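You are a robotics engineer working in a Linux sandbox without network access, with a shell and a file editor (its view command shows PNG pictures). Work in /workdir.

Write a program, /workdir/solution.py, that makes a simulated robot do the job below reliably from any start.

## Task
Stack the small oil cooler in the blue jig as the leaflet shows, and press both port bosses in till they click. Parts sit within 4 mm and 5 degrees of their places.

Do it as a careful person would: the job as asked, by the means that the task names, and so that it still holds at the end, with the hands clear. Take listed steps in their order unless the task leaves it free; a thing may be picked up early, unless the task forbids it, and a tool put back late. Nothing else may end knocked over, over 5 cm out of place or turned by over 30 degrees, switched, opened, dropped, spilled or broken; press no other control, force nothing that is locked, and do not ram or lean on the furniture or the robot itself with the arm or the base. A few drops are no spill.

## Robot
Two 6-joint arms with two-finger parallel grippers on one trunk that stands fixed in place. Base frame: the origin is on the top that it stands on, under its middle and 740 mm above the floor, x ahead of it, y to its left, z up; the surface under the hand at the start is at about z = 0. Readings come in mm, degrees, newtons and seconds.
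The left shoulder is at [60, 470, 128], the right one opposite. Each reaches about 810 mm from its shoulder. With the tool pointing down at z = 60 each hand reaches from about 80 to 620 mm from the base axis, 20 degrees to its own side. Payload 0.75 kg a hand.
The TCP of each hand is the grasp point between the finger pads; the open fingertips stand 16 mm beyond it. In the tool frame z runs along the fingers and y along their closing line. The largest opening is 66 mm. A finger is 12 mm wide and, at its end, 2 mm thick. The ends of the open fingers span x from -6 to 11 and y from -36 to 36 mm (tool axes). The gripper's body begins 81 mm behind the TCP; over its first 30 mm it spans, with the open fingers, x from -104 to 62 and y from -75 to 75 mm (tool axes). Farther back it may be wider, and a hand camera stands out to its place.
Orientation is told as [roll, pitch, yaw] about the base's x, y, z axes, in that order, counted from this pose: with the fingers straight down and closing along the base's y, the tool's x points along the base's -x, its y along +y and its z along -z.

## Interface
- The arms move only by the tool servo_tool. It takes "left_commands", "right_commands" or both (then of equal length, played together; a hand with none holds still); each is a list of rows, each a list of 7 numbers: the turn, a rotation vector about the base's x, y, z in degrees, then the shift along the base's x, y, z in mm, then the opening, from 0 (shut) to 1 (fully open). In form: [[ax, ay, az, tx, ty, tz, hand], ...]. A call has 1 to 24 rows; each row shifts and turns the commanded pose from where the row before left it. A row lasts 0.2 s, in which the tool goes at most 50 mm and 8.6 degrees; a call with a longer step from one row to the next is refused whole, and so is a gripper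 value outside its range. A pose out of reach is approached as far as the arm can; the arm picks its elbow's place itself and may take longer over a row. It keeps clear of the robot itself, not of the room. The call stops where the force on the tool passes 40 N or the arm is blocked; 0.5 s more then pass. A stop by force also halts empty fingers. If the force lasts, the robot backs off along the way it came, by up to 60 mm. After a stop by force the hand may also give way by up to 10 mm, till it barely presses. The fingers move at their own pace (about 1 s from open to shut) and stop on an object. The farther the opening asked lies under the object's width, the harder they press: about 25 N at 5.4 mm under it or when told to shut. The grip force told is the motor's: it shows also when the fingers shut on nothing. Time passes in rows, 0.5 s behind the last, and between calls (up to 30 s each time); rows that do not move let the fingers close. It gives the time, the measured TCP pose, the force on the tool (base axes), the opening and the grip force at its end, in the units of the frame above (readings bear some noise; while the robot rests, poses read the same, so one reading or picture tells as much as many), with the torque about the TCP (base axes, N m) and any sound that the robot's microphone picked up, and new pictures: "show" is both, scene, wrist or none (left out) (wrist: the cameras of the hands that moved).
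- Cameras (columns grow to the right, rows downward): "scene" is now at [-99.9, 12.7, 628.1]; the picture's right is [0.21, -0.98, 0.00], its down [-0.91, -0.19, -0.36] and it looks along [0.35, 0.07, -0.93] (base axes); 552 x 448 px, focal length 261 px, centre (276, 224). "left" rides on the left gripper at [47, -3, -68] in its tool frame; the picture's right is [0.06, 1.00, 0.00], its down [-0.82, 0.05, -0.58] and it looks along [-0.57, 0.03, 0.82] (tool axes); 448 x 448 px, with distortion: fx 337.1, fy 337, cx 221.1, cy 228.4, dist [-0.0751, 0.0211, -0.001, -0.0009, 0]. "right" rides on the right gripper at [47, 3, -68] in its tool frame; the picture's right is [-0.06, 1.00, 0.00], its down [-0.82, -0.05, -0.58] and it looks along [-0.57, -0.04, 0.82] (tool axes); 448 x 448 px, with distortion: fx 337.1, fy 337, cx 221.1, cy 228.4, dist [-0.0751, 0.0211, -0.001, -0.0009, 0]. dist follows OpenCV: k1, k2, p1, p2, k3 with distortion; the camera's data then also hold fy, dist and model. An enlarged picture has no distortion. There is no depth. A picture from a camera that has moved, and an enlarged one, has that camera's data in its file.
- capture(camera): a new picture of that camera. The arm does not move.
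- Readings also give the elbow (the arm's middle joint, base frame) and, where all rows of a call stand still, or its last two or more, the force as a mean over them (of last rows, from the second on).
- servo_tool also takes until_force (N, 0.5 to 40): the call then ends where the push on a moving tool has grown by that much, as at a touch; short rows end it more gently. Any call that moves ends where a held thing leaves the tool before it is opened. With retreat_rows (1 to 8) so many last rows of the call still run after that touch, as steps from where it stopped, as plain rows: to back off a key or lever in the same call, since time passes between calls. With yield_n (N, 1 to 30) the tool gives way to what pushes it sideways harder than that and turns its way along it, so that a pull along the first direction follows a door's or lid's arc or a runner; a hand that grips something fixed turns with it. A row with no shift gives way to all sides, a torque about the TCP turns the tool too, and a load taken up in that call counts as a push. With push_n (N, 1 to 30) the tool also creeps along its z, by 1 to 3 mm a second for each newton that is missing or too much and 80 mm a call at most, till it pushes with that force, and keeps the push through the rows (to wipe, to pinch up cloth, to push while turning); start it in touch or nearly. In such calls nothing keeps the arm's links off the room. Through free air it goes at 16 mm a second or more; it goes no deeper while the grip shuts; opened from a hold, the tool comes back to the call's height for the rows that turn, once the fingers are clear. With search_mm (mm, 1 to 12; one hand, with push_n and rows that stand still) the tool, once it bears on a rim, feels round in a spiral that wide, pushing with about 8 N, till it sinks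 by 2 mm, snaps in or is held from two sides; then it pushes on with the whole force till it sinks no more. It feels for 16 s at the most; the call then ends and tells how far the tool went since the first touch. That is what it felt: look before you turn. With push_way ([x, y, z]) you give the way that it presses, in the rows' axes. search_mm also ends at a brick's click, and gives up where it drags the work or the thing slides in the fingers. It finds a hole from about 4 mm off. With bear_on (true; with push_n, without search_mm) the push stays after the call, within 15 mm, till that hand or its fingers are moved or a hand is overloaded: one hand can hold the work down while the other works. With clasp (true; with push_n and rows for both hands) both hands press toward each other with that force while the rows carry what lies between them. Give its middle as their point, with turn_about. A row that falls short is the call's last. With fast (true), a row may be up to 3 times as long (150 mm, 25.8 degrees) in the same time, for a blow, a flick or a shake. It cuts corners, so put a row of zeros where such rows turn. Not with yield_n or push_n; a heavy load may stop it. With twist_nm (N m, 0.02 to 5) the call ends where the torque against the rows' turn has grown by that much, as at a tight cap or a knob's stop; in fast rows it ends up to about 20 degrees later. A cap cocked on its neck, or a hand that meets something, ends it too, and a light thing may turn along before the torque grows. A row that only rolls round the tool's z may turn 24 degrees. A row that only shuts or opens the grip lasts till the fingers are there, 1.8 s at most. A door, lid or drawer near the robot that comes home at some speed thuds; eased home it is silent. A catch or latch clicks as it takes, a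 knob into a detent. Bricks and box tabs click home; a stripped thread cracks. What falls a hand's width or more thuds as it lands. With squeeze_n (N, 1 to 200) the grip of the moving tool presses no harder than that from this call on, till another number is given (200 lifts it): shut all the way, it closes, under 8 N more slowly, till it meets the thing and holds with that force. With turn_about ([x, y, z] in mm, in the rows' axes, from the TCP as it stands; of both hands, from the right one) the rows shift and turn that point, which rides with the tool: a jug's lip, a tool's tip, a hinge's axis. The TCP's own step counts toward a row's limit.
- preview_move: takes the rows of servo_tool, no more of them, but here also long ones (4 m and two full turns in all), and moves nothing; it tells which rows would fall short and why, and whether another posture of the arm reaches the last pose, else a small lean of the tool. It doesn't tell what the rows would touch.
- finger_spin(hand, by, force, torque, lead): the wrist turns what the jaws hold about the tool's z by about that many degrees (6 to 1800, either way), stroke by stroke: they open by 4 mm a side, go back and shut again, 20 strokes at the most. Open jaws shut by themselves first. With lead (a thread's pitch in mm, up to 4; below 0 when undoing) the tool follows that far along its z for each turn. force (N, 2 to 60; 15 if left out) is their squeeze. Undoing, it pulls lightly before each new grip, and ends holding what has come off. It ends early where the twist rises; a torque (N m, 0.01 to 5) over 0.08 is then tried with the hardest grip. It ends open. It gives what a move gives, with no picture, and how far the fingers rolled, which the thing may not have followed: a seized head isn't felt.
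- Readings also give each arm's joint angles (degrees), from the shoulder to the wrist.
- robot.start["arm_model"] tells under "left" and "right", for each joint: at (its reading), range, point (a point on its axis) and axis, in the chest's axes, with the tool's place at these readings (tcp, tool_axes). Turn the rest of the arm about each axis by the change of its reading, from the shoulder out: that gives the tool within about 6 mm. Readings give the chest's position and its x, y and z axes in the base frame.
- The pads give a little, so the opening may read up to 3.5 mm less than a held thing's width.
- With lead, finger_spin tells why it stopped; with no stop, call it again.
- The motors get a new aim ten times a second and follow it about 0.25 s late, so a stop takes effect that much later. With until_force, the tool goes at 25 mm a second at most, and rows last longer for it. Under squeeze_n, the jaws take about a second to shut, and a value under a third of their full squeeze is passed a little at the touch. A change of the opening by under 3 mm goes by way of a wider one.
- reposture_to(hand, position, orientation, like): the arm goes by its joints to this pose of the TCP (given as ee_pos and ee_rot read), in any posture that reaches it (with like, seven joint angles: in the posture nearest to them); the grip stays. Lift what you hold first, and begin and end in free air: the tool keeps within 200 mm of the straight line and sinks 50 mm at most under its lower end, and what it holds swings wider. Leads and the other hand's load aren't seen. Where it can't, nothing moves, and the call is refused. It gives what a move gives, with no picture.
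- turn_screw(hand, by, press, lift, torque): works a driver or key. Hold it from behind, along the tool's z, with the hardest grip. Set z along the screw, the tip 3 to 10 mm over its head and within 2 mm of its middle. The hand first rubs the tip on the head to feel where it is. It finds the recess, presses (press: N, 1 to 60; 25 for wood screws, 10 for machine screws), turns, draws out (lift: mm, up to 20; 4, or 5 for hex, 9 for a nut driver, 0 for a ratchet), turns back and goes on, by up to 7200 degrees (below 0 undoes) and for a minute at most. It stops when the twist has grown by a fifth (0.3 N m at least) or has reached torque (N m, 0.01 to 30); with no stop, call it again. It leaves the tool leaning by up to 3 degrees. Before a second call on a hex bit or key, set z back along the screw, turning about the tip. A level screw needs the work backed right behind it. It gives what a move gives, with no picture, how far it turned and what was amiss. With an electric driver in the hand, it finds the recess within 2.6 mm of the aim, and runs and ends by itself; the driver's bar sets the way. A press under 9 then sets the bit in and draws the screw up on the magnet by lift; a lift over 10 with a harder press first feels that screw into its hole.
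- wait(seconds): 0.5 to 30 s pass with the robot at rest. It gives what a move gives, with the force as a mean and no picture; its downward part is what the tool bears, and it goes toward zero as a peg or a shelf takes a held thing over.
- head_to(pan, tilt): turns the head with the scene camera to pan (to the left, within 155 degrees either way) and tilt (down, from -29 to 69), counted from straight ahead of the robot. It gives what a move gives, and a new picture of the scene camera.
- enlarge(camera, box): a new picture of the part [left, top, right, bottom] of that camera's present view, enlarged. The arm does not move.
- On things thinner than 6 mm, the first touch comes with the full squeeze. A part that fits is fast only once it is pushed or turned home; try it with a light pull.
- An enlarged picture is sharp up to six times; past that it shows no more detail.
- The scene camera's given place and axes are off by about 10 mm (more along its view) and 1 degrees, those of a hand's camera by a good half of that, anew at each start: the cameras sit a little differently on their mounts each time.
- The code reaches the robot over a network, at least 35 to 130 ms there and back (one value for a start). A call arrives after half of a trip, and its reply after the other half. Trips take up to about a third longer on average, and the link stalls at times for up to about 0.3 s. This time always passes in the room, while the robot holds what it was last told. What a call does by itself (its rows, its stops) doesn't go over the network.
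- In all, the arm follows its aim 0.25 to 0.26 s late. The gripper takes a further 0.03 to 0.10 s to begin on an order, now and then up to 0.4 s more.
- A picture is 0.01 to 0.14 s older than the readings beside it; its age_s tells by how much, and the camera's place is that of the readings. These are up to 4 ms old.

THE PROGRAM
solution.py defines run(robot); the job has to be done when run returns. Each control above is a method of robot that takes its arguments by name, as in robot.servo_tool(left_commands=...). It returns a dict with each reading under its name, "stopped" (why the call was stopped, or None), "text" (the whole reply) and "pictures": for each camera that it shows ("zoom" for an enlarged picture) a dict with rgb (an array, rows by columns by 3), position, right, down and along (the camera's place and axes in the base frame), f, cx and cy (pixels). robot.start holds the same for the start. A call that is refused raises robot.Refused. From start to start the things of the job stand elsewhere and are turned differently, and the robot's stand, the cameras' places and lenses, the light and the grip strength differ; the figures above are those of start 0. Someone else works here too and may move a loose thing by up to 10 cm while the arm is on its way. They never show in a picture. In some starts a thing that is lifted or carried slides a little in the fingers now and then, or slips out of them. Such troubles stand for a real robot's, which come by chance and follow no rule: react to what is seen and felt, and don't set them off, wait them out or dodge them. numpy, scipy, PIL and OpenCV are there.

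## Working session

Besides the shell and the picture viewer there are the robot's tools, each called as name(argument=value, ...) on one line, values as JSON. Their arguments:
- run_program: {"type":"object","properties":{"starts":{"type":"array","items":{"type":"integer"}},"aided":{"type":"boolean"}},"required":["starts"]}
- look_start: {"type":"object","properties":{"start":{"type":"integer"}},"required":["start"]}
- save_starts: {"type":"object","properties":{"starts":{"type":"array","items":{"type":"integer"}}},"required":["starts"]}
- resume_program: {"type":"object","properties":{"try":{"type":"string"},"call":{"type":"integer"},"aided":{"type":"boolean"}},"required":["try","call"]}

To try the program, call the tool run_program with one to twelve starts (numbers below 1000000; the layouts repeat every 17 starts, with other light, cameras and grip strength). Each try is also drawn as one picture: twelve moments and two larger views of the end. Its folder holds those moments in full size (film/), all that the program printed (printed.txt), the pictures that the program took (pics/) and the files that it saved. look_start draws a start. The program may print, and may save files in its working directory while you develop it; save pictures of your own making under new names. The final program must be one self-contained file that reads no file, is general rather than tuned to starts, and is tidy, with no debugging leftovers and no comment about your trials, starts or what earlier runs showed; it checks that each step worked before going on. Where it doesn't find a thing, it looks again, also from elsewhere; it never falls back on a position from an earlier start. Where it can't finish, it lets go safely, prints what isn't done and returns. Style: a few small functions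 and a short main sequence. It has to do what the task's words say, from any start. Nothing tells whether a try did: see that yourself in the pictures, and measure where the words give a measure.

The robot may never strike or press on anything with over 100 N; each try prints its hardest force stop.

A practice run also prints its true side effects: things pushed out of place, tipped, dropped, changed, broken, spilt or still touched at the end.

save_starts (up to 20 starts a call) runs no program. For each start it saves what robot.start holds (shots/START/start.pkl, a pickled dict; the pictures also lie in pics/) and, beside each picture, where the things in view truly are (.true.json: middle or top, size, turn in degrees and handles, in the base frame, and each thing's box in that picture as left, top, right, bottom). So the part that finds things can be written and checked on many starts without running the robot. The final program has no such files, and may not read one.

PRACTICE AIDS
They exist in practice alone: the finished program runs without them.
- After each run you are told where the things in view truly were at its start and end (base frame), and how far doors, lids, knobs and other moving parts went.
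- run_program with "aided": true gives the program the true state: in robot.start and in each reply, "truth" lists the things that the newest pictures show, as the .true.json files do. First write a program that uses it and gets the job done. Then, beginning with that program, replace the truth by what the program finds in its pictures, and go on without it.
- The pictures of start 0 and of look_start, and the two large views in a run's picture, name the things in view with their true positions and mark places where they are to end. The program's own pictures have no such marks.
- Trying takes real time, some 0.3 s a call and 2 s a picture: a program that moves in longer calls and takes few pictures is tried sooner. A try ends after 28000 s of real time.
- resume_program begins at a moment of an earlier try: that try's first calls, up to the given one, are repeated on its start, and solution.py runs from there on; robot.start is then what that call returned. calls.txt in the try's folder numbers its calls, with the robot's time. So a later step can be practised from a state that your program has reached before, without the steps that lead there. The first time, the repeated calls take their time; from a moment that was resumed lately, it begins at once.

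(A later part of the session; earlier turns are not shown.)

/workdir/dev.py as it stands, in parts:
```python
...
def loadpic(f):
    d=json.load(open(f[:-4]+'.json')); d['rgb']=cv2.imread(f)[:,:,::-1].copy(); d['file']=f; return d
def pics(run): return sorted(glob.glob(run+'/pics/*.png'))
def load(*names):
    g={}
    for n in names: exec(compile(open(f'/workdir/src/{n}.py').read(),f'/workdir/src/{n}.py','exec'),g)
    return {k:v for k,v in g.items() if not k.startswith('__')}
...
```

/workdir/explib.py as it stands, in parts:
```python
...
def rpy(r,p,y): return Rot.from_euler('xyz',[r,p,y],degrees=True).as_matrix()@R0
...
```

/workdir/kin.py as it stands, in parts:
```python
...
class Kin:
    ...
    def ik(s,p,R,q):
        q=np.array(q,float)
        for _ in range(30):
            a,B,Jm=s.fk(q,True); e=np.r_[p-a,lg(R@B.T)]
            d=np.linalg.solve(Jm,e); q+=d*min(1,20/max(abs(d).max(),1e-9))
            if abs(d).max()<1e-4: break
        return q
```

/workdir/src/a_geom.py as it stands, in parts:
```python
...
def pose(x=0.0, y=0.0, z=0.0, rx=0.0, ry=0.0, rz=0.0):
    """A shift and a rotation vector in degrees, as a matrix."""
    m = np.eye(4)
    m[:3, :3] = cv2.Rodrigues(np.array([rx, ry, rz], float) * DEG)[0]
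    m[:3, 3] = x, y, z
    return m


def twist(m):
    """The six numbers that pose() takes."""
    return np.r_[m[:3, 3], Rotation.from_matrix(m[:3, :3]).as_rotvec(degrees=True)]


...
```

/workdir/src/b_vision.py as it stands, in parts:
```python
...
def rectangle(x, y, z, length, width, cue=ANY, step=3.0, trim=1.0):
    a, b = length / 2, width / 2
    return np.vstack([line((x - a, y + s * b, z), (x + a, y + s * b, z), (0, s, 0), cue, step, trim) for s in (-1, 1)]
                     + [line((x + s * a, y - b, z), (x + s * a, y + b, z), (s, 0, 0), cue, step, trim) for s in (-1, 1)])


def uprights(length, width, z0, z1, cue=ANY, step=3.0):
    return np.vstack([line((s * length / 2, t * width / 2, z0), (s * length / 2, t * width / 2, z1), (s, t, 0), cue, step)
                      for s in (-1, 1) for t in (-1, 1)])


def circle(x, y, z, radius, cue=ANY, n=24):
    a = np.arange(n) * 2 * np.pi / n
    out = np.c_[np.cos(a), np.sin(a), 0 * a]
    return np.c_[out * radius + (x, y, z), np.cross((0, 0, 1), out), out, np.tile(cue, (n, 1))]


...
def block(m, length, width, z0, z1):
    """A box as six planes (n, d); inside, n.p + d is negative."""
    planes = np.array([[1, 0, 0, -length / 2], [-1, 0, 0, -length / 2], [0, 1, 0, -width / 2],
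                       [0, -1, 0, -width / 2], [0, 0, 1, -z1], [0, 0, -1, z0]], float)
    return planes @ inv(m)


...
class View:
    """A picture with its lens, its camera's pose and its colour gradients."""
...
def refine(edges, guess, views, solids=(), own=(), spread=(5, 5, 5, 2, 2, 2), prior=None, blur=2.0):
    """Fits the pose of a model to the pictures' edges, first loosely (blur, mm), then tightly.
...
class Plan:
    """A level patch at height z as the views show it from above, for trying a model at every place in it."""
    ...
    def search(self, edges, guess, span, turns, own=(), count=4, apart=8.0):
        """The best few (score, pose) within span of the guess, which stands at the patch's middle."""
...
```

View /workdir/tmp/a.png

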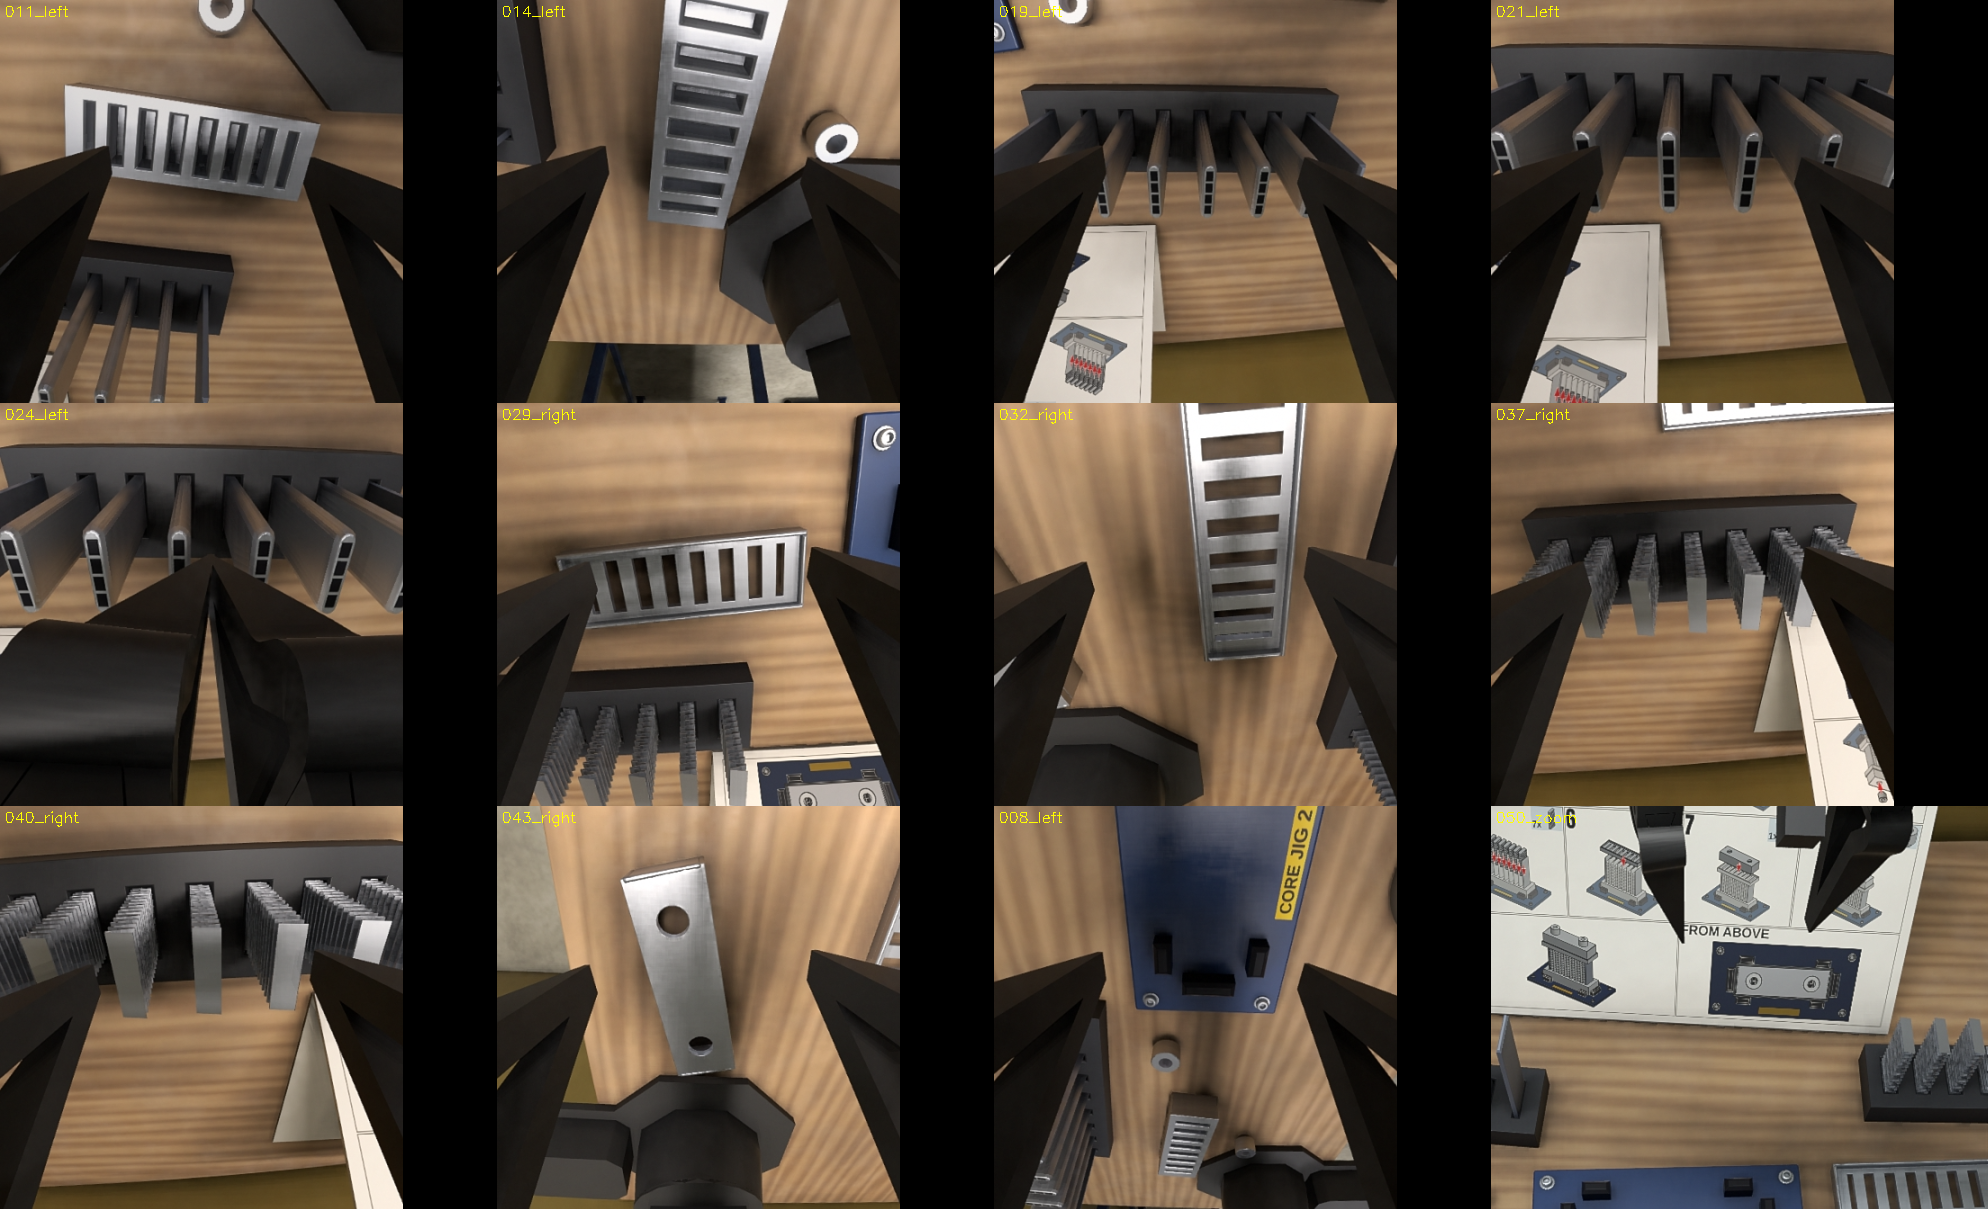

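View /workdir/tmp/b.png

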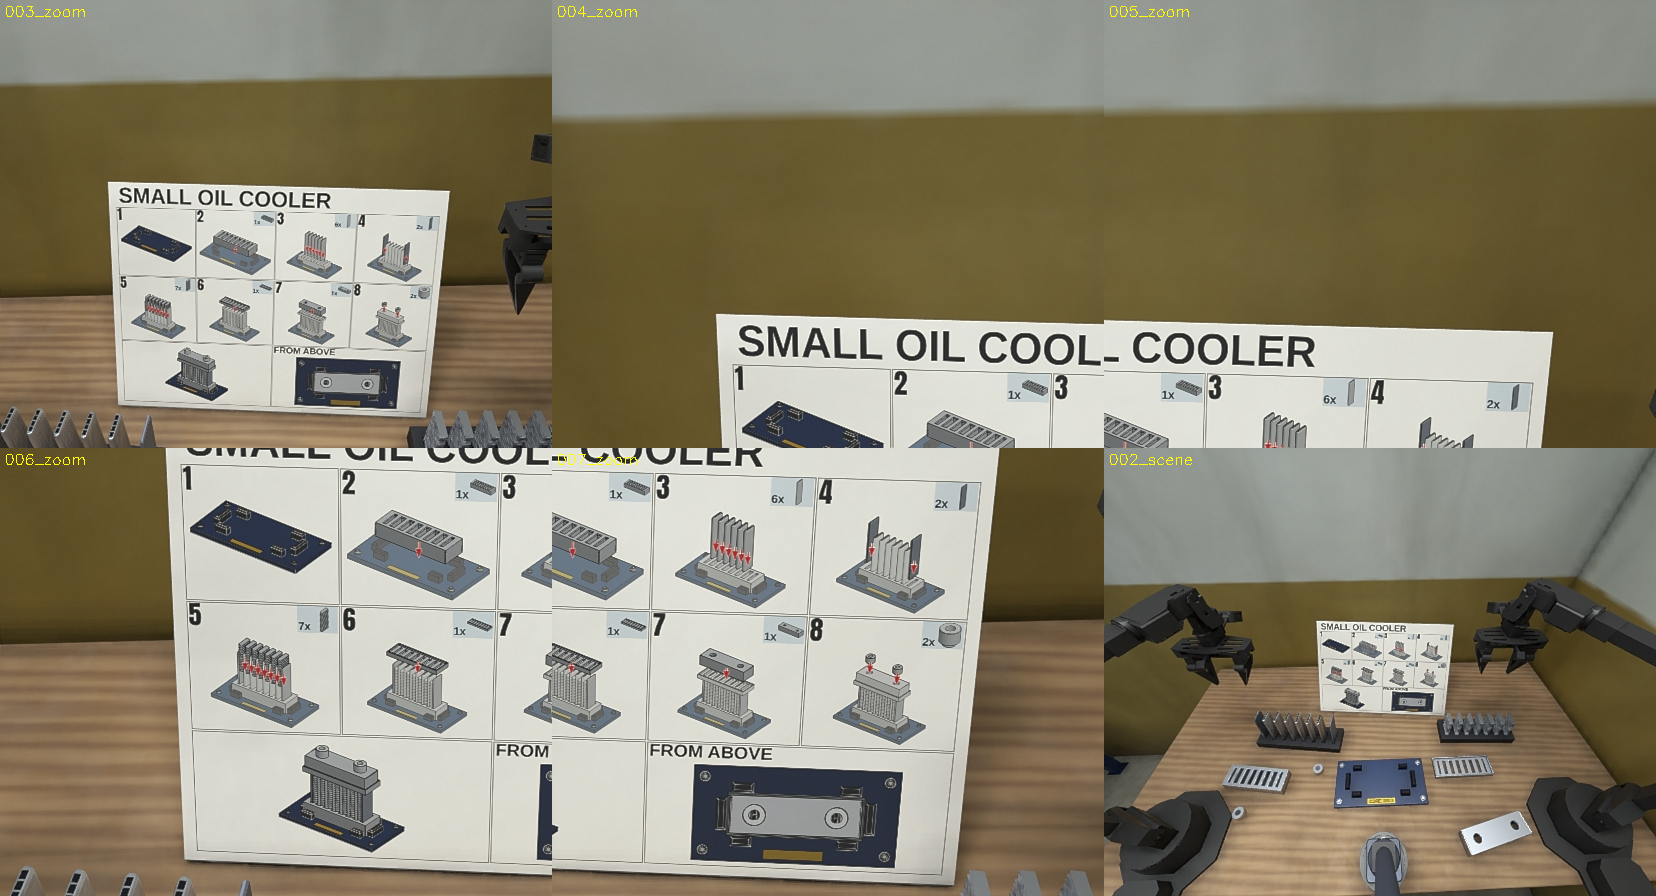

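```bash
cd /workdir; cat > src/c_parts.py <<'EOF'


# ---------------------------------------------------------------- the parts (origin: middle of the underside, x along the row)

class Shape:
    """The outline of a part, the convex solids that hide things, and its length, width and height."""

    def __init__(self, size, edges, solids=None):
        self.size, self.edges = np.array(size, float), np.vstack(edges)
        self.solids = solids or [block(HERE, size[0] - 0.4, size[1] - 0.4, 0.2, size[2] - 0.2)]


HERE = np.eye(4)
TUBE_SLOTS, PLATE_SLOTS = (-47.5, -28.5, -9.5, 9.5, 28.5, 47.5), (-64.5, 64.5)
FIN_GAPS, PORTS = (-57, -38, -19, 0, 19, 38, 57), (-48.2, 48.2)
RACK_TUBES, RACK_PLATES, RACK_FINS = (-75, -45, -15, 15, 45, 75), (-105, 105), (-90, -60, -30, 0, 30, 60, 90)
JIG_FLOOR, RACK_FLOOR, SLOT_DEPTH, HEADER_FLOOR = 8.0, 6.0, 24.0, 8.0
STOPS = [(s * 87, 0, 12.5, 40) for s in (-1, 1)] + [(s * 62.7, t * 33.7, 25, 12.5) for s in (-1, 1) for t in (-1, 1)]


def slots(z, tube, width):
    return ([rectangle(x, 0, z, tube, width, DARK, 4) for x in TUBE_SLOTS]
            + [rectangle(x, 0, z, tube - 4, width, DARK, 4) for x in PLATE_SLOTS])


def crate(length, width, height, cue=ANY):
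    return [rectangle(0, 0, height, length, width, cue, 4), rectangle(0, 0, 0, length, width, cue, 6),
            uprights(length, width, 0, height, cue, 6)]


JIG = Shape((240, 120, 24),
            [rectangle(0, 0, 8, 240, 119.6, GREY, 6), rectangle(0, 0, 0, 240, 119.6, DARK, 8),
             rectangle(0, -49.1, 8.5, 70.5, 12.3, YELLOW)]
            + [rectangle(x, y, z, a, b, DARK, 6) for x, y, a, b in STOPS for z in (8.5, 21)],
            [block(HERE, 239, 119, 0.3, 7.5)] + [block(pose(x, y), a - 0.3, b - 0.3, 8.6, 20.9) for x, y, a, b in STOPS])
TANK = Shape((160, 54, 30), [rectangle(0, 0, 30, 160, 54, GREY, 4), rectangle(0, 0, 0, 160, 54, ANY, 6),
                             *slots(30, 11.7, 39.5)])
HEADER = Shape((160, 54, 13), [rectangle(0, 0, 13, 160, 54, GREY, 4), rectangle(0, 0, 0, 160, 54, ANY, 6),
                               rectangle(0, 0, 8, 154.2, 48, LIGHT, 6), *slots(8, 9.4, 37.4)],
               [block(HERE, 159.6, 53.6, 0.2, 7.8)] + [block(pose(0, s * 25.7), 159, 2, 0, 12.7) for s in (-1, 1)]
               + [block(pose(s * 78.7), 2, 53, 0, 12.7) for s in (-1, 1)])
COVER = Shape((153.5, 47, 30.5), [rectangle(0, 0, 30.5, 153.5, 47, GREY, 4), *crate(153.5, 47, 30.5)[1:],
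                                  *[circle(x, 0, 30.5, 9.6, ANY) for x in PORTS]])
BOSS = Shape((26.5, 26.5, 24), [circle(0, 0, 24, 13.2, GREY), circle(0, 0, 24, 6.4, DARK, 16)],
             [block(pose(rz=turn), 18, 18, 0, 23.8) for turn in (0, 45)])
TUBE = Shape((8, 36, 116), [rectangle(0, y, 116, 4, 6, DARK, 2.5, 0.8) for y in (-11, -3.65, 3.65, 11)])
PLATE = Shape((4, 36, 116), [rectangle(0, 0, 115.3, 4, 36, ANY, 3, 1)])
FIN = Shape((10, 36, 80), [rectangle(0, 0, 80, 10, 36, ANY, 3, 1)])
TUBE_RACK = Shape((250, 70, 26.5), crate(250, 70, 26.5, DARK))
FIN_RACK = Shape((219.5, 69.5, 27), crate(219.5, 69.5, 27, DARK))
EOF
cat > tmp/bl.py <<'EOF'
import sys; sys.path.insert(0,'/workdir')
from dev import *
globals().update(load('a_geom','b_vision','c_parts'))
from explib import rpy
from kin import *
for run in('runs/008_start1','runs/008_start8'):
    log=pickle.load(open(run+'/log.pkl','rb')); K=Kin(log[0][2],'left')
    rs=[r for n,k,r in log if k.get('show')=='wrist']; fs=pics(run)[3:]
    m=None; out=[]
    for f,r in zip(fs,rs):
        v=View(loadpic(f))
        T=np.eye(4); T[:3,:3]=rpy(*r['left_ee_rot']); T[:3,3]=r['left_ee_pos']
        if m is None:
            g=pose(170,0,0,0,0,-90)
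            c=[refine(JIG.edges,x,[v],own=JIG.solids,spread=[9,9,9,3,3,3],blur=3) for dz in(-10,0,10) for s,x in Plan([v],g[:2,3],220,8+dz,1.5).search(JIG.edges,pose(z=dz)@g,60,np.arange(-20,21,2),JIG.solids,2)]
            m=max(c,key=lambda c:c[1])[0]
        m,sh,sd=refine(JIG.edges,m,[v],own=JIG.solids,spread=[9,9,9,3,3,3],blur=4)
        m,sh,sd=refine(JIG.edges,m,[v],own=JIG.solids,spread=[9,9,9,3,3,3],blur=2)
        q=K.ik(T[:3,3],T[:3,:3],np.array(r['left_joint angles'])[J])
        if not out: m0=m; q0=q; print(twist(m),sd)
        Tt=m0@inv(m)@T; qt=K.ik(Tt[:3,3],Tt[:3,:3],q)
        out.append(1); print(round(sh,2),q-q0,qt-q,Tt[:3,3]-T[:3,3])
EOF
python3 tmp/bl.py
```

```text
[166.7   -9.14  -7.73  -0.68  -2.04 -87.6 ] [0.17 0.07 0.24 0.31 0.24 0.07]
0.69 [0. 0. 0. 0. 0. 0.] [-0.  0. -0.  0.  0. -0.] [0. 0. 0.]
0.71 [-3.65 -2.16  3.52 -3.6  -3.61 -3.75] [ 0.27 -0.39  0.73 -0.11 -0.31  0.36] [-2.46  1.28 -0.56]
0.68 [ 0.23 -0.02  0.   -0.13  0.12  0.22] [-0.03 -0.04  0.1   0.04 -0.1  -0.02] [ 0.11  0.06 -0.15]
0.72 [-3.47 -1.48  2.12 -3.67 -2.74 -3.52] [ 0.28 -0.36  0.7  -0.14 -0.24  0.48] [-2.51  1.35 -0.6 ]
0.74 [-1.72 -1.01  0.46 -2.58 -0.69 -1.46] [ 0.16 -0.37  0.72 -0.12 -0.39  0.21] [-1.38  1.22 -0.66]
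0.72 [-1.69 -1.09  1.33 -0.84 -0.76 -3.05] [ 0.07 -0.33  0.62  0.   -0.36  0.02] [-1.01  0.99 -0.38]
0.71 [-1.35 -1.52  1.83 -2.35 -0.7  -2.08] [ 0.07 -0.12  0.38  0.09 -0.2   0.14] [-1.11  0.49 -0.86]
0.74 [-2.02 -1.67  1.31 -2.52 -1.06 -1.89] [ 0.23 -0.45  0.82 -0.17 -0.45  0.25] [-1.85  1.34 -0.59]
0.71 [-1.56 -1.6   2.15 -1.05 -0.99 -1.46] [ 0.12 -0.39  0.72 -0.03 -0.44  0.07] [-1.3  1.1 -0.5]
0.73 [-1.48 -1.65  0.91 -1.12 -1.08 -1.73] [ 0.05 -0.35  0.68 -0.02 -0.34  0.05] [-0.86  1.31 -0.55]
0.72 [-1.52 -0.96  1.87 -2.1  -1.08 -1.9 ] [ 0.14 -0.29  0.54 -0.05 -0.34  0.17] [-1.25  0.73 -0.36]
0.72 [-1.52 -0.96  1.61 -1.18 -1.95 -1.92] [-0.01 -0.34  0.77  0.12 -0.4  -0.06] [-0.78  1.41 -0.9 ]
0.72 [-2.5  -0.96  1.69 -1.99 -0.96 -2.6 ] [ 0.3  -0.29  0.49 -0.27 -0.27  0.38] [-1.96  0.67 -0.31]
0.73 [-2.23 -0.98  1.33 -1.22 -1.56 -2.63] [ 0.15 -0.52  0.92 -0.19 -0.42  0.11] [-1.38  1.94 -0.4 ]
0.75 [-2.08 -1.06  0.72 -1.57 -1.71 -1.84] [ 0.14 -0.52  0.96 -0.12 -0.55  0.11] [-1.4   1.59 -0.58]
0.73 [-2.22 -0.39  0.29 -2.53 -0.65 -1.28] [ 0.28 -0.44  0.74 -0.25 -0.4   0.32] [-1.95  1.15 -0.27]
0.73 [-2.09 -0.38  0.7  -2.03 -0.96 -1.15] [ 0.24 -0.3   0.54 -0.23 -0.29  0.29] [-1.61  0.83 -0.41]
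0.71 [-1.07 -0.33  0.88 -1.89 -0.96 -1.08] [-0.01 -0.25  0.52  0.08 -0.28  0.02] [-0.53  0.91 -0.42]
0.71 [-1.68 -0.38  1.17 -1.03 -1.57 -1.05] [ 0.06 -0.22  0.45 -0.03 -0.25  0.06] [-0.72  0.73 -0.43]
0.71 [-1.12 -0.39  0.48 -0.95 -0.48 -1.11] [ 0.04 -0.22  0.42  0.03 -0.22  0.03] [-0.68  0.72 -0.23]
[169.93  -4.13   7.29  -0.35  -1.09 -88.03] [0.17 0.07 0.22 0.27 0.21 0.07]
0.68 [0. 0. 0. 0. 0. 0.] [ 0.  0. -0.  0.  0.  0.] [ 0. -0. -0.]
0.7 [-3.74 -1.78  3.34 -3.83 -3.53 -3.91] [ 0.45 -0.13  0.1  -0.66  0.1   0.55] [-1.82  0.51  0.17]
0.68 [-0.04 -0.23  0.31 -0.03 -0.01 -0.25] [ 0.01  0.02 -0.07  0.01  0.05  0.  ] [-0.08 -0.11  0.17]
0.7 [-3.66 -1.84  3.56 -3.73 -3.65 -3.47] [ 0.46 -0.2   0.23 -0.65 -0.03  0.55] [-1.98  0.54  0.11]
0.72 [-1.79 -0.85  1.27 -2.65 -1.45 -1.57] [ 0.09 -0.13  0.2  -0.12 -0.05  0.09] [-0.57  0.52  0.  ]
0.69 [-1.7  -0.94  2.16 -0.88 -1.63 -2.82] [ 0.08 -0.11  0.16 -0.11 -0.03  0.09] [-0.47  0.48  0.06]
0.7 [-1.31 -1.4   2.07 -2.39 -1.25 -1.85] [ 0.08 -0.14  0.27 -0.05 -0.12  0.08] [-0.68  0.55 -0.22]
0.74 [-2.04 -1.51  1.3  -2.58 -1.37 -1.77] [ 0.07 -0.23  0.37 -0.09 -0.16  0.04] [-0.57  0.8  -0.01]
0.69 [-1.75 -1.51  2.35 -0.88 -1.49 -1.62] [ 0.1  -0.2   0.28 -0.12 -0.15  0.09] [-0.6   0.52  0.12]
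0.72 [-1.66 -1.49  1.28 -1.27 -1.5  -1.95] [ 0.03 -0.18  0.26 -0.08 -0.09  0.12] [-0.23  0.73  0.09]
0.7 [-1.91 -0.77  1.92 -1.93 -1.54 -2.34] [ 0.08 -0.19  0.26 -0.14 -0.1   0.11] [-0.46  0.63  0.21]
0.72 [-1.85 -0.78  1.26 -1.08 -2.11 -1.72] [ 0.05 -0.22  0.32 -0.1  -0.13  0.02] [-0.37  0.76  0.16]
0.73 [-2.62 -0.76  2.12 -2.15 -1.49 -2.9 ] [ 0.19 -0.17  0.2  -0.24 -0.04  0.23] [-0.98  0.52  0.22]
0.71 [-2.33 -0.82  2.15 -1.41 -2.35 -2.89] [ 0.11 -0.21  0.36 -0.15 -0.18  0.06] [-0.68  0.72 -0.15]
0.73 [-2.29 -0.82  1.58 -1.5  -2.41 -1.83] [ 0.11 -0.29  0.42 -0.14 -0.22  0.06] [-0.74  0.79  0.19]
0.74 [-2.39 -0.83  1.73 -2.68 -2.17 -1.58] [ 0.21 -0.23  0.31 -0.33 -0.12  0.22] [-0.94  0.7   0.12]
0.72 [-2.06 -0.78  1.86 -2.39 -1.92 -1.31] [ 0.1  -0.23  0.35 -0.19 -0.15  0.11] [-0.49  0.85 -0.03]
0.69 [-1.28 -0.79  2.44 -2.13 -1.98 -1.37] [ 0.1  -0.02  0.07 -0.16  0.01  0.15] [-0.4   0.28 -0.26]
0.71 [-2.04 -0.86  2.75 -1.02 -3.04 -1.68] [ 0.06 -0.17  0.25 -0.1  -0.08  0.04] [-0.35  0.68  0.13]
0.69 [-1.44 -0.89  1.75 -1.09 -1.52 -1.52] [ 0.03 -0.18  0.29 -0.05 -0.13  0.02] [-0.31  0.64  0.03]
```

```bash
cd /workdir; python3 -c "
import numpy as np
np.set_printoptions(precision=2,suppress=True,linewidth=200)
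for r in (1,8):
    o=np.load(f'runs/008_start{r}/out.npy'); print(np.c_[o[:23,0],o[:23,1:7]-o[:23,7:13],o[:23,8:10]])
import pickle
l=pickle.load(open('runs/008_start1/log.pkl','rb')); print(l[5][2]['text']); print(l[5][2].keys()); print(l[5][2]['pictures'])
"
```

```text
[[ 7.8   0.02  0.58 -1.02  0.77  0.94 -0.3   1.42 -0.98]
 [ 9.5  -0.05  0.49 -0.78  0.76  0.82 -0.4   1.51 -1.22]
 [11.3  -0.08  0.43 -0.66  0.77  0.74 -0.35  1.57 -1.34]
 [12.5  -0.33 -1.26 -0.54  0.37  0.55 -0.54 -0.74  2.54]
 [14.1  -0.31 -1.22 -0.59  0.37  0.57 -0.52 -0.78  2.59]
 [15.8  -0.29 -1.19 -0.62  0.37  0.55 -0.5  -0.81  2.62]
 [17.   -0.21  0.61 -1.02  0.9   0.82 -0.52  1.39 -0.98]
 [18.6  -0.23  0.55 -0.89  0.9   0.72 -0.46  1.45 -1.11]
 [20.2  -0.24  0.48 -0.76  0.9   0.66 -0.49  1.52 -1.24]
 [21.4  -0.51 -1.94  0.86  0.43 -0.32 -0.77 -0.06  1.14]
 [23.1  -0.48 -1.91  0.85  0.44 -0.34 -0.75 -0.09  1.15]
 [24.7  -0.46 -1.79  0.68  0.4  -0.21 -0.72 -0.21  1.32]
 [25.7  -0.22 -0.91  0.21  0.4   0.13 -0.4  -0.19  1.39]
 [26.7  -0.05 -0.54 -0.06  0.66  0.28 -0.32 -0.22  1.42]
 [27.8  -0.05 -0.24 -0.25  0.55  0.29 -0.31 -0.18  1.37]
 [28.8  -0.04  0.17 -0.6   0.68  0.56 -0.27 -0.25  1.48]
 [29.8  -0.13  0.48 -0.8   0.8   0.81 -0.35 -0.22  1.44]
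 [30.8  -0.02  0.64 -0.76  0.59  0.39 -0.34 -0.04  1.16]
 [31.8  -0.04  0.76 -0.86  0.75  0.55 -0.27 -0.    1.1 ]
 [32.9  -0.    0.77 -0.95  0.55  0.29 -0.3   0.15  1.03]
 [33.9  -0.04  0.71 -0.84  0.62  0.35 -0.45  0.37  0.76]
 [34.9  -0.19  0.92 -1.09  0.76  0.6  -0.48  0.32  0.85]
 [36.   -0.26  1.01 -1.1   0.93  0.64 -0.56  0.39  0.7 ]]
[[ 7.3  -0.12  0.53 -0.52  0.62  0.26 -0.45  1.47 -1.48]
 [ 8.8  -0.15  0.48 -0.41  0.62  0.22 -0.5   1.52 -1.59]
 [10.4  -0.15  0.55 -0.5   0.59  0.34 -0.5   1.45 -1.5 ]
 [11.8  -0.38 -1.69  0.14  0.46 -0.2  -0.54 -0.31  1.86]
 [13.4  -0.36 -1.64  0.05  0.42 -0.07 -0.51 -0.36  1.95]
 [14.9  -0.34 -1.6   0.04  0.42 -0.1  -0.5  -0.4   1.96]
 [16.1  -0.08  0.76 -0.82  0.65  0.27 -0.2   1.24 -1.18]
 [17.7  -0.1   0.68 -0.7   0.65  0.24 -0.23  1.32 -1.3 ]
 [19.2  -0.12  0.62 -0.54  0.66  0.13 -0.18  1.38 -1.46]
 [20.4  -0.46 -1.63 -0.07  0.36 -0.09 -0.98 -0.37  2.07]
 [22.   -0.47 -1.56 -0.11  0.45 -0.08 -1.   -0.44  2.11]
 [23.6  -0.45 -1.47 -0.23  0.42  0.03 -0.97 -0.53  2.23]
 [24.8  -0.25 -0.55 -0.83  0.69  0.57 -0.68 -0.55  2.43]
 [25.7  -0.06 -0.27 -0.87  0.48  0.44 -0.31 -0.49  2.23]
 [26.7   0.05  0.08 -0.8   0.43  0.27 -0.26 -0.5   1.92]
 [27.7   0.02  0.44 -0.64  0.56  0.07 -0.27 -0.52  1.52]
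 [28.7  -0.11  0.76 -0.74  0.68  0.21 -0.4  -0.5   1.38]
 [29.6   0.02  0.59 -0.45  0.51  0.07 -0.27  0.01  0.85]
 [30.6  -0.09  0.7  -0.49  0.66  0.2  -0.29  0.06  0.73]
 [31.6  -0.21  0.68 -0.48  0.85  0.27 -0.5   0.24  0.56]
 [32.5  -0.07  0.71 -0.59  0.57  0.25 -0.34  0.37  0.51]
 [33.5  -0.17  0.86 -0.81  0.74  0.45 -0.41  0.38  0.57]
 [34.5  -0.15  0.82 -0.89  0.41  0.28 -0.36  0.58  0.49]]
time: 9.5
left_ee_pos: [149.4, -5.8, 144.8]
left_ee_rot: [1.7, 16.6, 0.5]
left_wrist_force: [-2.8, 7.2, -1.4]
left_mean force: [-2.18, 7.91, -2.0]
left_torque: [-0.13, -0.09, 0.07]
left_finger_gap: 65.8
left_grip_force: 0.0
left_joint angles: [73.0, 30.6, 0.0, 63.3, 15.5, 92.6, 73.0]
left_elbow: [121.7, 272.9, 353.4]
right_ee_pos: [322.8, -448.7, 255.3]
right_ee_rot: [0.2, 0.6, -0.1]
right_wrist_force: [2.4, 0.9, 0.8]
right_mean force: [3.31, 0.66, 0.82]
right_torque: [-0.02, -0.14, -0.04]
right_finger_gap: 66.1
right_grip_force: 0.1
right_joint angles: [4.5, -17.5, 0.0, 103.1, 0.2, 95.0, 4.5]
right_elbow: [28.0, -472.2, 430.9]
chest position: [0.0, 0.0, 128.0]
chest axes: [[1.0, 0.0, 0.0], [0.0, 1.0, 0.0], [0.0, 0.0, 1.0]]
head pan, tilt: [2.2, 66.5]
dict_keys(['stopped', 'text', 'time', 'left_ee_pos', 'left_ee_rot', 'left_wrist_force', 'left_mean force', 'left_torque', 'left_finger_gap', 'left_grip_force', 'left_joint angles', 'left_elbow', 'right_ee_pos', 'right_ee_rot', 'right_wrist_force', 'right_mean force', 'right_torque', 'right_finger_gap', 'right_grip_force', 'right_joint angles', 'right_elbow', 'chest position', 'chest axes', 'head pan, tilt', 'pictures', 'real'])
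{}
```

```bash
cd /workdir; python3 -c "
import pickle
for s in (1,8):
  l=pickle.load(open(f'runs/008_start{s}/log.pkl','rb'))
  for n,k,r in l[4:16]: print(n[:4],r['time'],r['left_ee_pos'],r['left_ee_rot'],r['left_joint angles'],r['left_elbow'])
"; cat runs/008_start1/pics/005_left.json
```

```text
serv 7.8 [149.9, -5.2, 144.4] [1.7, 16.6, 0.5] [73.0, 30.5, 0.0, 63.5, 15.5, 92.5, 73.0] [121.7, 272.9, 353.4]
wait 9.5 [149.4, -5.8, 144.8] [1.7, 16.6, 0.5] [73.0, 30.6, 0.0, 63.3, 15.5, 92.6, 73.0] [121.7, 272.9, 353.4]
wait 11.3 [149.3, -6.0, 144.9] [1.7, 16.6, 0.4] [73.0, 30.6, 0.0, 63.2, 15.5, 92.6, 73.0] [122.3, 276.2, 356.4]
serv 12.5 [190.8, 7.3, 141.1] [-0.2, 12.5, 0.6] [69.3, 28.3, 0.0, 67.0, 11.8, 88.9, 69.2] [128.4, 287.7, 363.9]
wait 14.1 [190.9, 7.5, 141.1] [-0.2, 12.5, 0.6] [69.3, 28.3, 0.0, 67.1, 11.8, 88.9, 69.2] [128.4, 287.7, 363.9]
wait 15.8 [191.0, 7.7, 141.3] [-0.2, 12.5, 0.6] [69.3, 28.2, 0.0, 67.1, 11.8, 88.9, 69.2] [128.4, 287.7, 363.9]
serv 17.0 [148.3, -5.0, 144.5] [1.9, 16.5, 0.5] [73.2, 30.4, 0.0, 63.5, 15.3, 92.6, 73.2] [119.7, 277.1, 356.9]
wait 18.6 [148.2, -5.2, 144.7] [1.9, 16.5, 0.4] [73.2, 30.5, 0.0, 63.4, 15.3, 92.7, 73.2] [119.7, 277.1, 356.9]
wait 20.2 [148.2, -5.5, 144.8] [1.9, 16.5, 0.4] [73.3, 30.5, 0.0, 63.3, 15.3, 92.7, 73.2] [119.7, 277.1, 356.9]
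serv 21.4 [190.4, 4.6, 142.5] [0.0, 12.5, 0.5] [69.5, 29.0, 0.0, 65.7, 11.8, 89.7, 69.4] [129.1, 284.0, 362.5]
wait 23.1 [190.6, 4.8, 142.7] [0.0, 12.5, 0.5] [69.5, 28.9, 0.0, 65.8, 11.8, 89.7, 69.4] [129.1, 284.0, 362.5]
wait 24.7 [190.6, 5.0, 142.9] [-0.1, 12.5, 0.5] [69.5, 28.8, 0.0, 65.8, 11.8, 89.7, 69.4] [127.7, 287.0, 362.0]
serv 7.3 [148.2, -5.1, 146.8] [1.9, 16.8, 0.4] [73.1, 30.4, 0.0, 63.1, 15.6, 93.1, 73.1] [119.3, 278.3, 356.2]
wait 8.8 [148.0, -5.4, 146.9] [1.9, 16.8, 0.4] [73.2, 30.5, 0.0, 63.0, 15.6, 93.1, 73.2] [119.3, 278.3, 356.2]
wait 10.4 [147.9, -5.5, 147.0] [1.8, 16.8, 0.4] [73.2, 30.5, 0.0, 63.0, 15.6, 93.1, 73.2] [119.3, 278.3, 356.2]
serv 11.8 [190.7, 7.2, 141.0] [0.3, 12.6, 0.5] [69.4, 28.7, 0.0, 66.4, 11.8, 89.6, 69.2] [131.9, 285.4, 362.0]
wait 13.4 [190.8, 7.1, 140.9] [0.2, 12.6, 0.5] [69.4, 28.6, 0.0, 66.5, 11.8, 89.5, 69.2] [129.9, 284.8, 362.2]
wait 14.9 [190.9, 7.3, 141.2] [0.2, 12.6, 0.5] [69.4, 28.6, 0.0, 66.6, 11.8, 89.5, 69.2] [129.9, 284.8, 362.2]
serv 16.1 [148.3, -3.9, 147.2] [1.9, 16.8, 0.2] [73.1, 30.3, 0.0, 63.3, 15.6, 93.2, 72.9] [122.7, 276.0, 359.8]
wait 17.7 [148.2, -4.3, 147.1] [1.9, 16.8, 0.2] [73.1, 30.3, 0.0, 63.2, 15.6, 93.2, 72.9] [122.7, 276.0, 359.8]
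wait 19.2 [148.1, -4.5, 147.4] [1.9, 16.8, 0.1] [73.1, 30.4, 0.0, 63.1, 15.6, 93.2, 72.9] [122.7, 276.0, 359.8]
serv 20.4 [189.6, 7.3, 140.5] [0.4, 12.7, 0.9] [69.5, 28.7, 0.0, 66.6, 11.8, 89.5, 69.7] [126.9, 285.1, 362.8]
wait 22.0 [189.7, 7.5, 140.8] [0.4, 12.6, 0.9] [69.5, 28.6, 0.0, 66.6, 11.8, 89.5, 69.7] [130.4, 287.7, 365.9]
wait 23.6 [189.8, 7.6, 141.0] [0.3, 12.6, 0.9] [69.4, 28.5, 0.0, 66.6, 11.8, 89.5, 69.7] [130.4, 287.7, 365.9]
{"position": [124.9, -9.5, 223.4], "right": [-0.0582, 0.9972, 0.0462], "down": [0.9471, 0.0406, 0.3184], "along": [0.3156, 0.0623, -0.9469], "f": 337.1, "cx": 221.1, "cy": 228.4, "fy": 337.0, "dist": [-0.0751, 0.0211, -0.001, -0.0009, 0], "model": "radial", "age_s": 0.1}
```

```bash
cd /workdir; cat > tmp/an7.py <<'EOF'
import sys; sys.path.insert(0,'/workdir')
from dev import *
from explib import *; from kin import *
for s in (1,8):
    log=pickle.load(open(f'runs/008_start{s}/log.pkl','rb')); K=Kin(log[0][2],'left')
    o=np.load(f'runs/008_start{s}/out.npy'); q0=K.ik(np.array([170,0,150.]),rpy(0,15,0),[71,29,65,13,91,71])
    p0=K.fk(q0)[0]; rad=np.r_[p0[:2]-[60,470],0]; rad/=np.linalg.norm(rad); tan=np.cross([0,0,1],rad); A=np.array([rad,tan,[0,0,1]])
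    for x in o[:(39 if s==1 else 12)]:
        pc,Rc=K.fk(q0+x[1:7]); pm,Rm=K.fk(q0+x[7:13])
        print(round(x[0],1),'cmd',A@(pc-p0),'meas',A@(pm-p0),'rot cmd',np.degrees(A@lg(Rc@rpy(0,15,0).T)),'meas',np.degrees(A@lg(Rm@rpy(0,15,0).T)))
EOF
python3 tmp/an7.py
```

```text
7.8 cmd [  1.35 -23.4   -4.51] meas [  0.48 -20.76  -5.6 ] rot cmd [-2.03  2.29 -0.48] meas [-1.19  1.95  0.04]
9.5 cmd [  1.35 -23.4   -4.51] meas [  0.95 -21.38  -5.2 ] rot cmd [-2.03  2.29 -0.48] meas [-1.19  1.95  0.04]
11.3 cmd [  1.35 -23.4   -4.51] meas [  1.12 -21.52  -5.1 ] rot cmd [-2.03  2.29 -0.48] meas [-1.19  1.95 -0.06]
12.5 cmd [-2.62 23.37  4.69] meas [-2.37 21.92 -8.9 ] rot cmd [ 2.16 -2.16  0.39] meas [ 2.39 -0.75  0.65]
14.1 cmd [-2.62 23.37  4.69] meas [-2.54 22.06 -8.9 ] rot cmd [ 2.16 -2.16  0.39] meas [ 2.39 -0.75  0.65]
15.8 cmd [-2.62 23.37  4.69] meas [-2.71 22.2  -8.7 ] rot cmd [ 2.16 -2.16  0.39] meas [ 2.39 -0.75  0.65]
17.0 cmd [  1.35 -23.4   -4.51] meas [ -0.08 -22.27  -5.5 ] rot cmd [-2.03  2.29 -0.48] meas [-1.05  2.12 -0.02]
18.6 cmd [  1.35 -23.4   -4.51] meas [  0.1  -22.41  -5.3 ] rot cmd [-2.03  2.29 -0.48] meas [-1.05  2.12 -0.12]
20.2 cmd [  1.35 -23.4   -4.51] meas [  0.39 -22.48  -5.2 ] rot cmd [-2.03  2.29 -0.48] meas [-1.05  2.12 -0.12]
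21.4 cmd [-2.62 23.37  4.69] meas [ 0.17 20.91 -7.5 ] rot cmd [ 2.16 -2.16  0.39] meas [ 2.44 -0.56  0.5 ]
23.1 cmd [-2.62 23.37  4.69] meas [ 0.02 21.15 -7.3 ] rot cmd [ 2.16 -2.16  0.39] meas [ 2.44 -0.56  0.5 ]
24.7 cmd [-2.62 23.37  4.69] meas [-0.17 21.2  -7.1 ] rot cmd [ 2.16 -2.16  0.39] meas [ 2.41 -0.65  0.52]
25.7 cmd [-1.51 20.45 -0.47] meas [-0.11 20.16 -7.4 ] rot cmd [ 1.67 -1.37  0.39] meas [ 2.   -0.66  0.55]
26.7 cmd [-1.06 18.   -1.88] meas [-0.47 19.93 -7.3 ] rot cmd [ 1.39 -1.05  0.36] meas [ 2.03 -0.56  0.62]
27.8 cmd [-0.63 15.54 -3.3 ] meas [-0.74 17.02 -7.  ] rot cmd [ 1.12 -0.72  0.33] meas [ 1.66 -0.38  0.6 ]
28.8 cmd [-0.22 13.08 -4.71] meas [-0.91 15.   -6.9 ] rot cmd [ 0.85 -0.38  0.3 ] meas [ 1.56 -0.36  0.6 ]
29.8 cmd [ 0.17 10.62 -6.12] meas [-0.55 12.14 -6.9 ] rot cmd [ 0.58 -0.05  0.27] meas [ 1.46 -0.33  0.6 ]
30.8 cmd [ 0.55  8.16 -7.52] meas [-1.41  9.78 -6.5 ] rot cmd [0.32 0.28 0.24] meas [0.96 0.18 0.6 ]
31.8 cmd [ 0.73  6.29 -7.9 ] meas [-1.14  8.28 -6.5 ] rot cmd [0.15 0.46 0.21] meas [0.96 0.18 0.5 ]
32.9 cmd [ 0.9   4.41 -8.27] meas [-2.1   5.94 -7.  ] rot cmd [-0.02  0.64  0.18] meas [0.56 0.67 0.5 ]
33.9 cmd [ 1.07  2.54 -8.64] meas [-1.32  4.01 -7.4 ] rot cmd [-0.18  0.81  0.14] meas [0.48 0.78 0.57]
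34.9 cmd [ 1.23  0.66 -9.01] meas [-1.33  1.34 -7.5 ] rot cmd [-0.35  0.99  0.11] meas [0.49 0.78 0.47]
36.0 cmd [ 1.37 -1.21 -9.38] meas [-1.16 -0.55 -7.3 ] rot cmd [-0.52  1.17  0.07] meas [0.51 0.88 0.44]
37.0 cmd [ 0.72  1.63 10.49] meas [ 0.25  2.41 -1.8 ] rot cmd [ 1.2  -0.84  0.32] meas [1.36 0.58 0.38]
38.0 cmd [-1.92 -5.03 -5.55] meas [-2.05 -3.94 -4.  ] rot cmd [-1.17  1.09 -1.2 ] meas [-0.54  0.73 -1.06]
39.1 cmd [-5.32 -3.46  9.57] meas [-4.87 -1.94 -4.1 ] rot cmd [ 0.73 -0.19 -0.78] meas [ 1.01  1.25 -0.58]
40.1 cmd [2.12 6.09 6.64] meas [-1.81  4.53 -0.5 ] rot cmd [ 0.93 -0.79  0.51] meas [1.3  0.3  0.35]
41.1 cmd [-5.05 -5.82 -1.2 ] meas [-4.56 -4.58 -4.  ] rot cmd [-1.15  1.04  0.05] meas [-0.23  1.24  0.38]
42.2 cmd [ 2.74 -4.24  7.41] meas [ 0.26 -4.58  2.4 ] rot cmd [-0.39 -1.24 -0.67] meas [-0.04 -0.19  0.05]
43.2 cmd [ -3.91   0.88 -15.25] meas [-3.47 -1.24 -8.9 ] rot cmd [ 0.04  2.27 -0.36] meas [ 0.76  1.51 -0.13]
44.2 cmd [ 2.85 -4.07  6.16] meas [ 0.91 -4.01 -7.1 ] rot cmd [-0.71 -1.3   0.24] meas [-0.03  0.3   0.12]
45.2 cmd [ -4.96   7.71 -12.14] meas [-3.18  6.6  -7.8 ] rot cmd [ 0.23  2.26 -0.29] meas [0.6  1.25 0.14]
46.3 cmd [ 1.99  0.48 10.38] meas [ 0.6   2.12 -5.5 ] rot cmd [-0.49 -2.03 -0.36] meas [-0.05  0.21  0.05]
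47.3 cmd [ 4.21  1.28 12.69] meas [ 3.22  2.33 -2.1 ] rot cmd [ 0.07 -2.18  0.6 ] meas [ 0.42 -0.39  0.68]
48.4 cmd [  0.22   7.55 -11.05] meas [ 0.92  6.56 -6.1 ] rot cmd [0.77 1.65 1.2 ] meas [1.27 1.11 1.05]
49.4 cmd [ -0.5    1.42 -12.24] meas [ 0.67  3.75 -7.9 ] rot cmd [0.05 1.93 0.94] meas [0.78 1.21 1.14]
50.4 cmd [-2.39 -6.99 -1.7 ] meas [ 0.06 -5.46 -9.1 ] rot cmd [-0.01  0.63 -0.3 ] meas [0.64 1.44 0.19]
51.5 cmd [ 1.56 -1.78 -7.99] meas [ 1.43 -3.11 -9.6 ] rot cmd [-0.95  0.48  0.84] meas [-0.18  1.03  1.04]
52.5 cmd [ 1.34 -9.04 -6.32] meas [ 0.24 -8.17 -5.7 ] rot cmd [-0.88  1.5  -0.12] meas [-0.3   1.36  0.16]
7.3 cmd [  1.36 -23.39  -4.5 ] meas [ -0.   -22.39  -3.2 ] rot cmd [-2.03  2.29 -0.48] meas [-1.34  2.18 -0.12]
8.8 cmd [  1.36 -23.39  -4.5 ] meas [  0.24 -22.65  -3.1 ] rot cmd [-2.03  2.29 -0.48] meas [-1.34  2.18 -0.12]
10.4 cmd [  1.36 -23.39  -4.5 ] meas [  0.32 -22.77  -3.  ] rot cmd [-2.03  2.29 -0.48] meas [-1.37  2.09 -0.09]
11.8 cmd [-2.62 23.36  4.69] meas [-2.29 21.8  -9.  ] rot cmd [ 2.16 -2.16  0.39] meas [ 2.4  -0.25  0.43]
13.4 cmd [-2.62 23.36  4.69] meas [-2.17 21.87 -9.1 ] rot cmd [ 2.16 -2.16  0.39] meas [ 2.38 -0.35  0.45]
14.9 cmd [-2.62 23.36  4.69] meas [-2.35 22.01 -8.8 ] rot cmd [ 2.16 -2.16  0.39] meas [ 2.38 -0.35  0.45]
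16.1 cmd [  1.36 -23.39  -4.5 ] meas [ -1.15 -22.02  -2.8 ] rot cmd [-2.03  2.29 -0.48] meas [-1.34  2.19 -0.32]
17.7 cmd [  1.36 -23.39  -4.5 ] meas [ -0.78 -22.21  -2.9 ] rot cmd [-2.03  2.29 -0.48] meas [-1.34  2.19 -0.32]
19.2 cmd [  1.36 -23.39  -4.5 ] meas [ -0.61 -22.35  -2.6 ] rot cmd [-2.03  2.29 -0.48] meas [-1.34  2.19 -0.42]
20.4 cmd [-2.62 23.36  4.69] meas [-2.64 20.75 -9.5 ] rot cmd [ 2.16 -2.16  0.39] meas [ 2.33 -0.13  0.8 ]
22.0 cmd [-2.62 23.36  4.69] meas [-2.81 20.89 -9.2 ] rot cmd [ 2.16 -2.16  0.39] meas [ 2.43 -0.15  0.8 ]
23.6 cmd [-2.62 23.36  4.69] meas [-2.89 21.01 -9.  ] rot cmd [ 2.16 -2.16  0.39] meas [ 2.41 -0.24  0.83]
```

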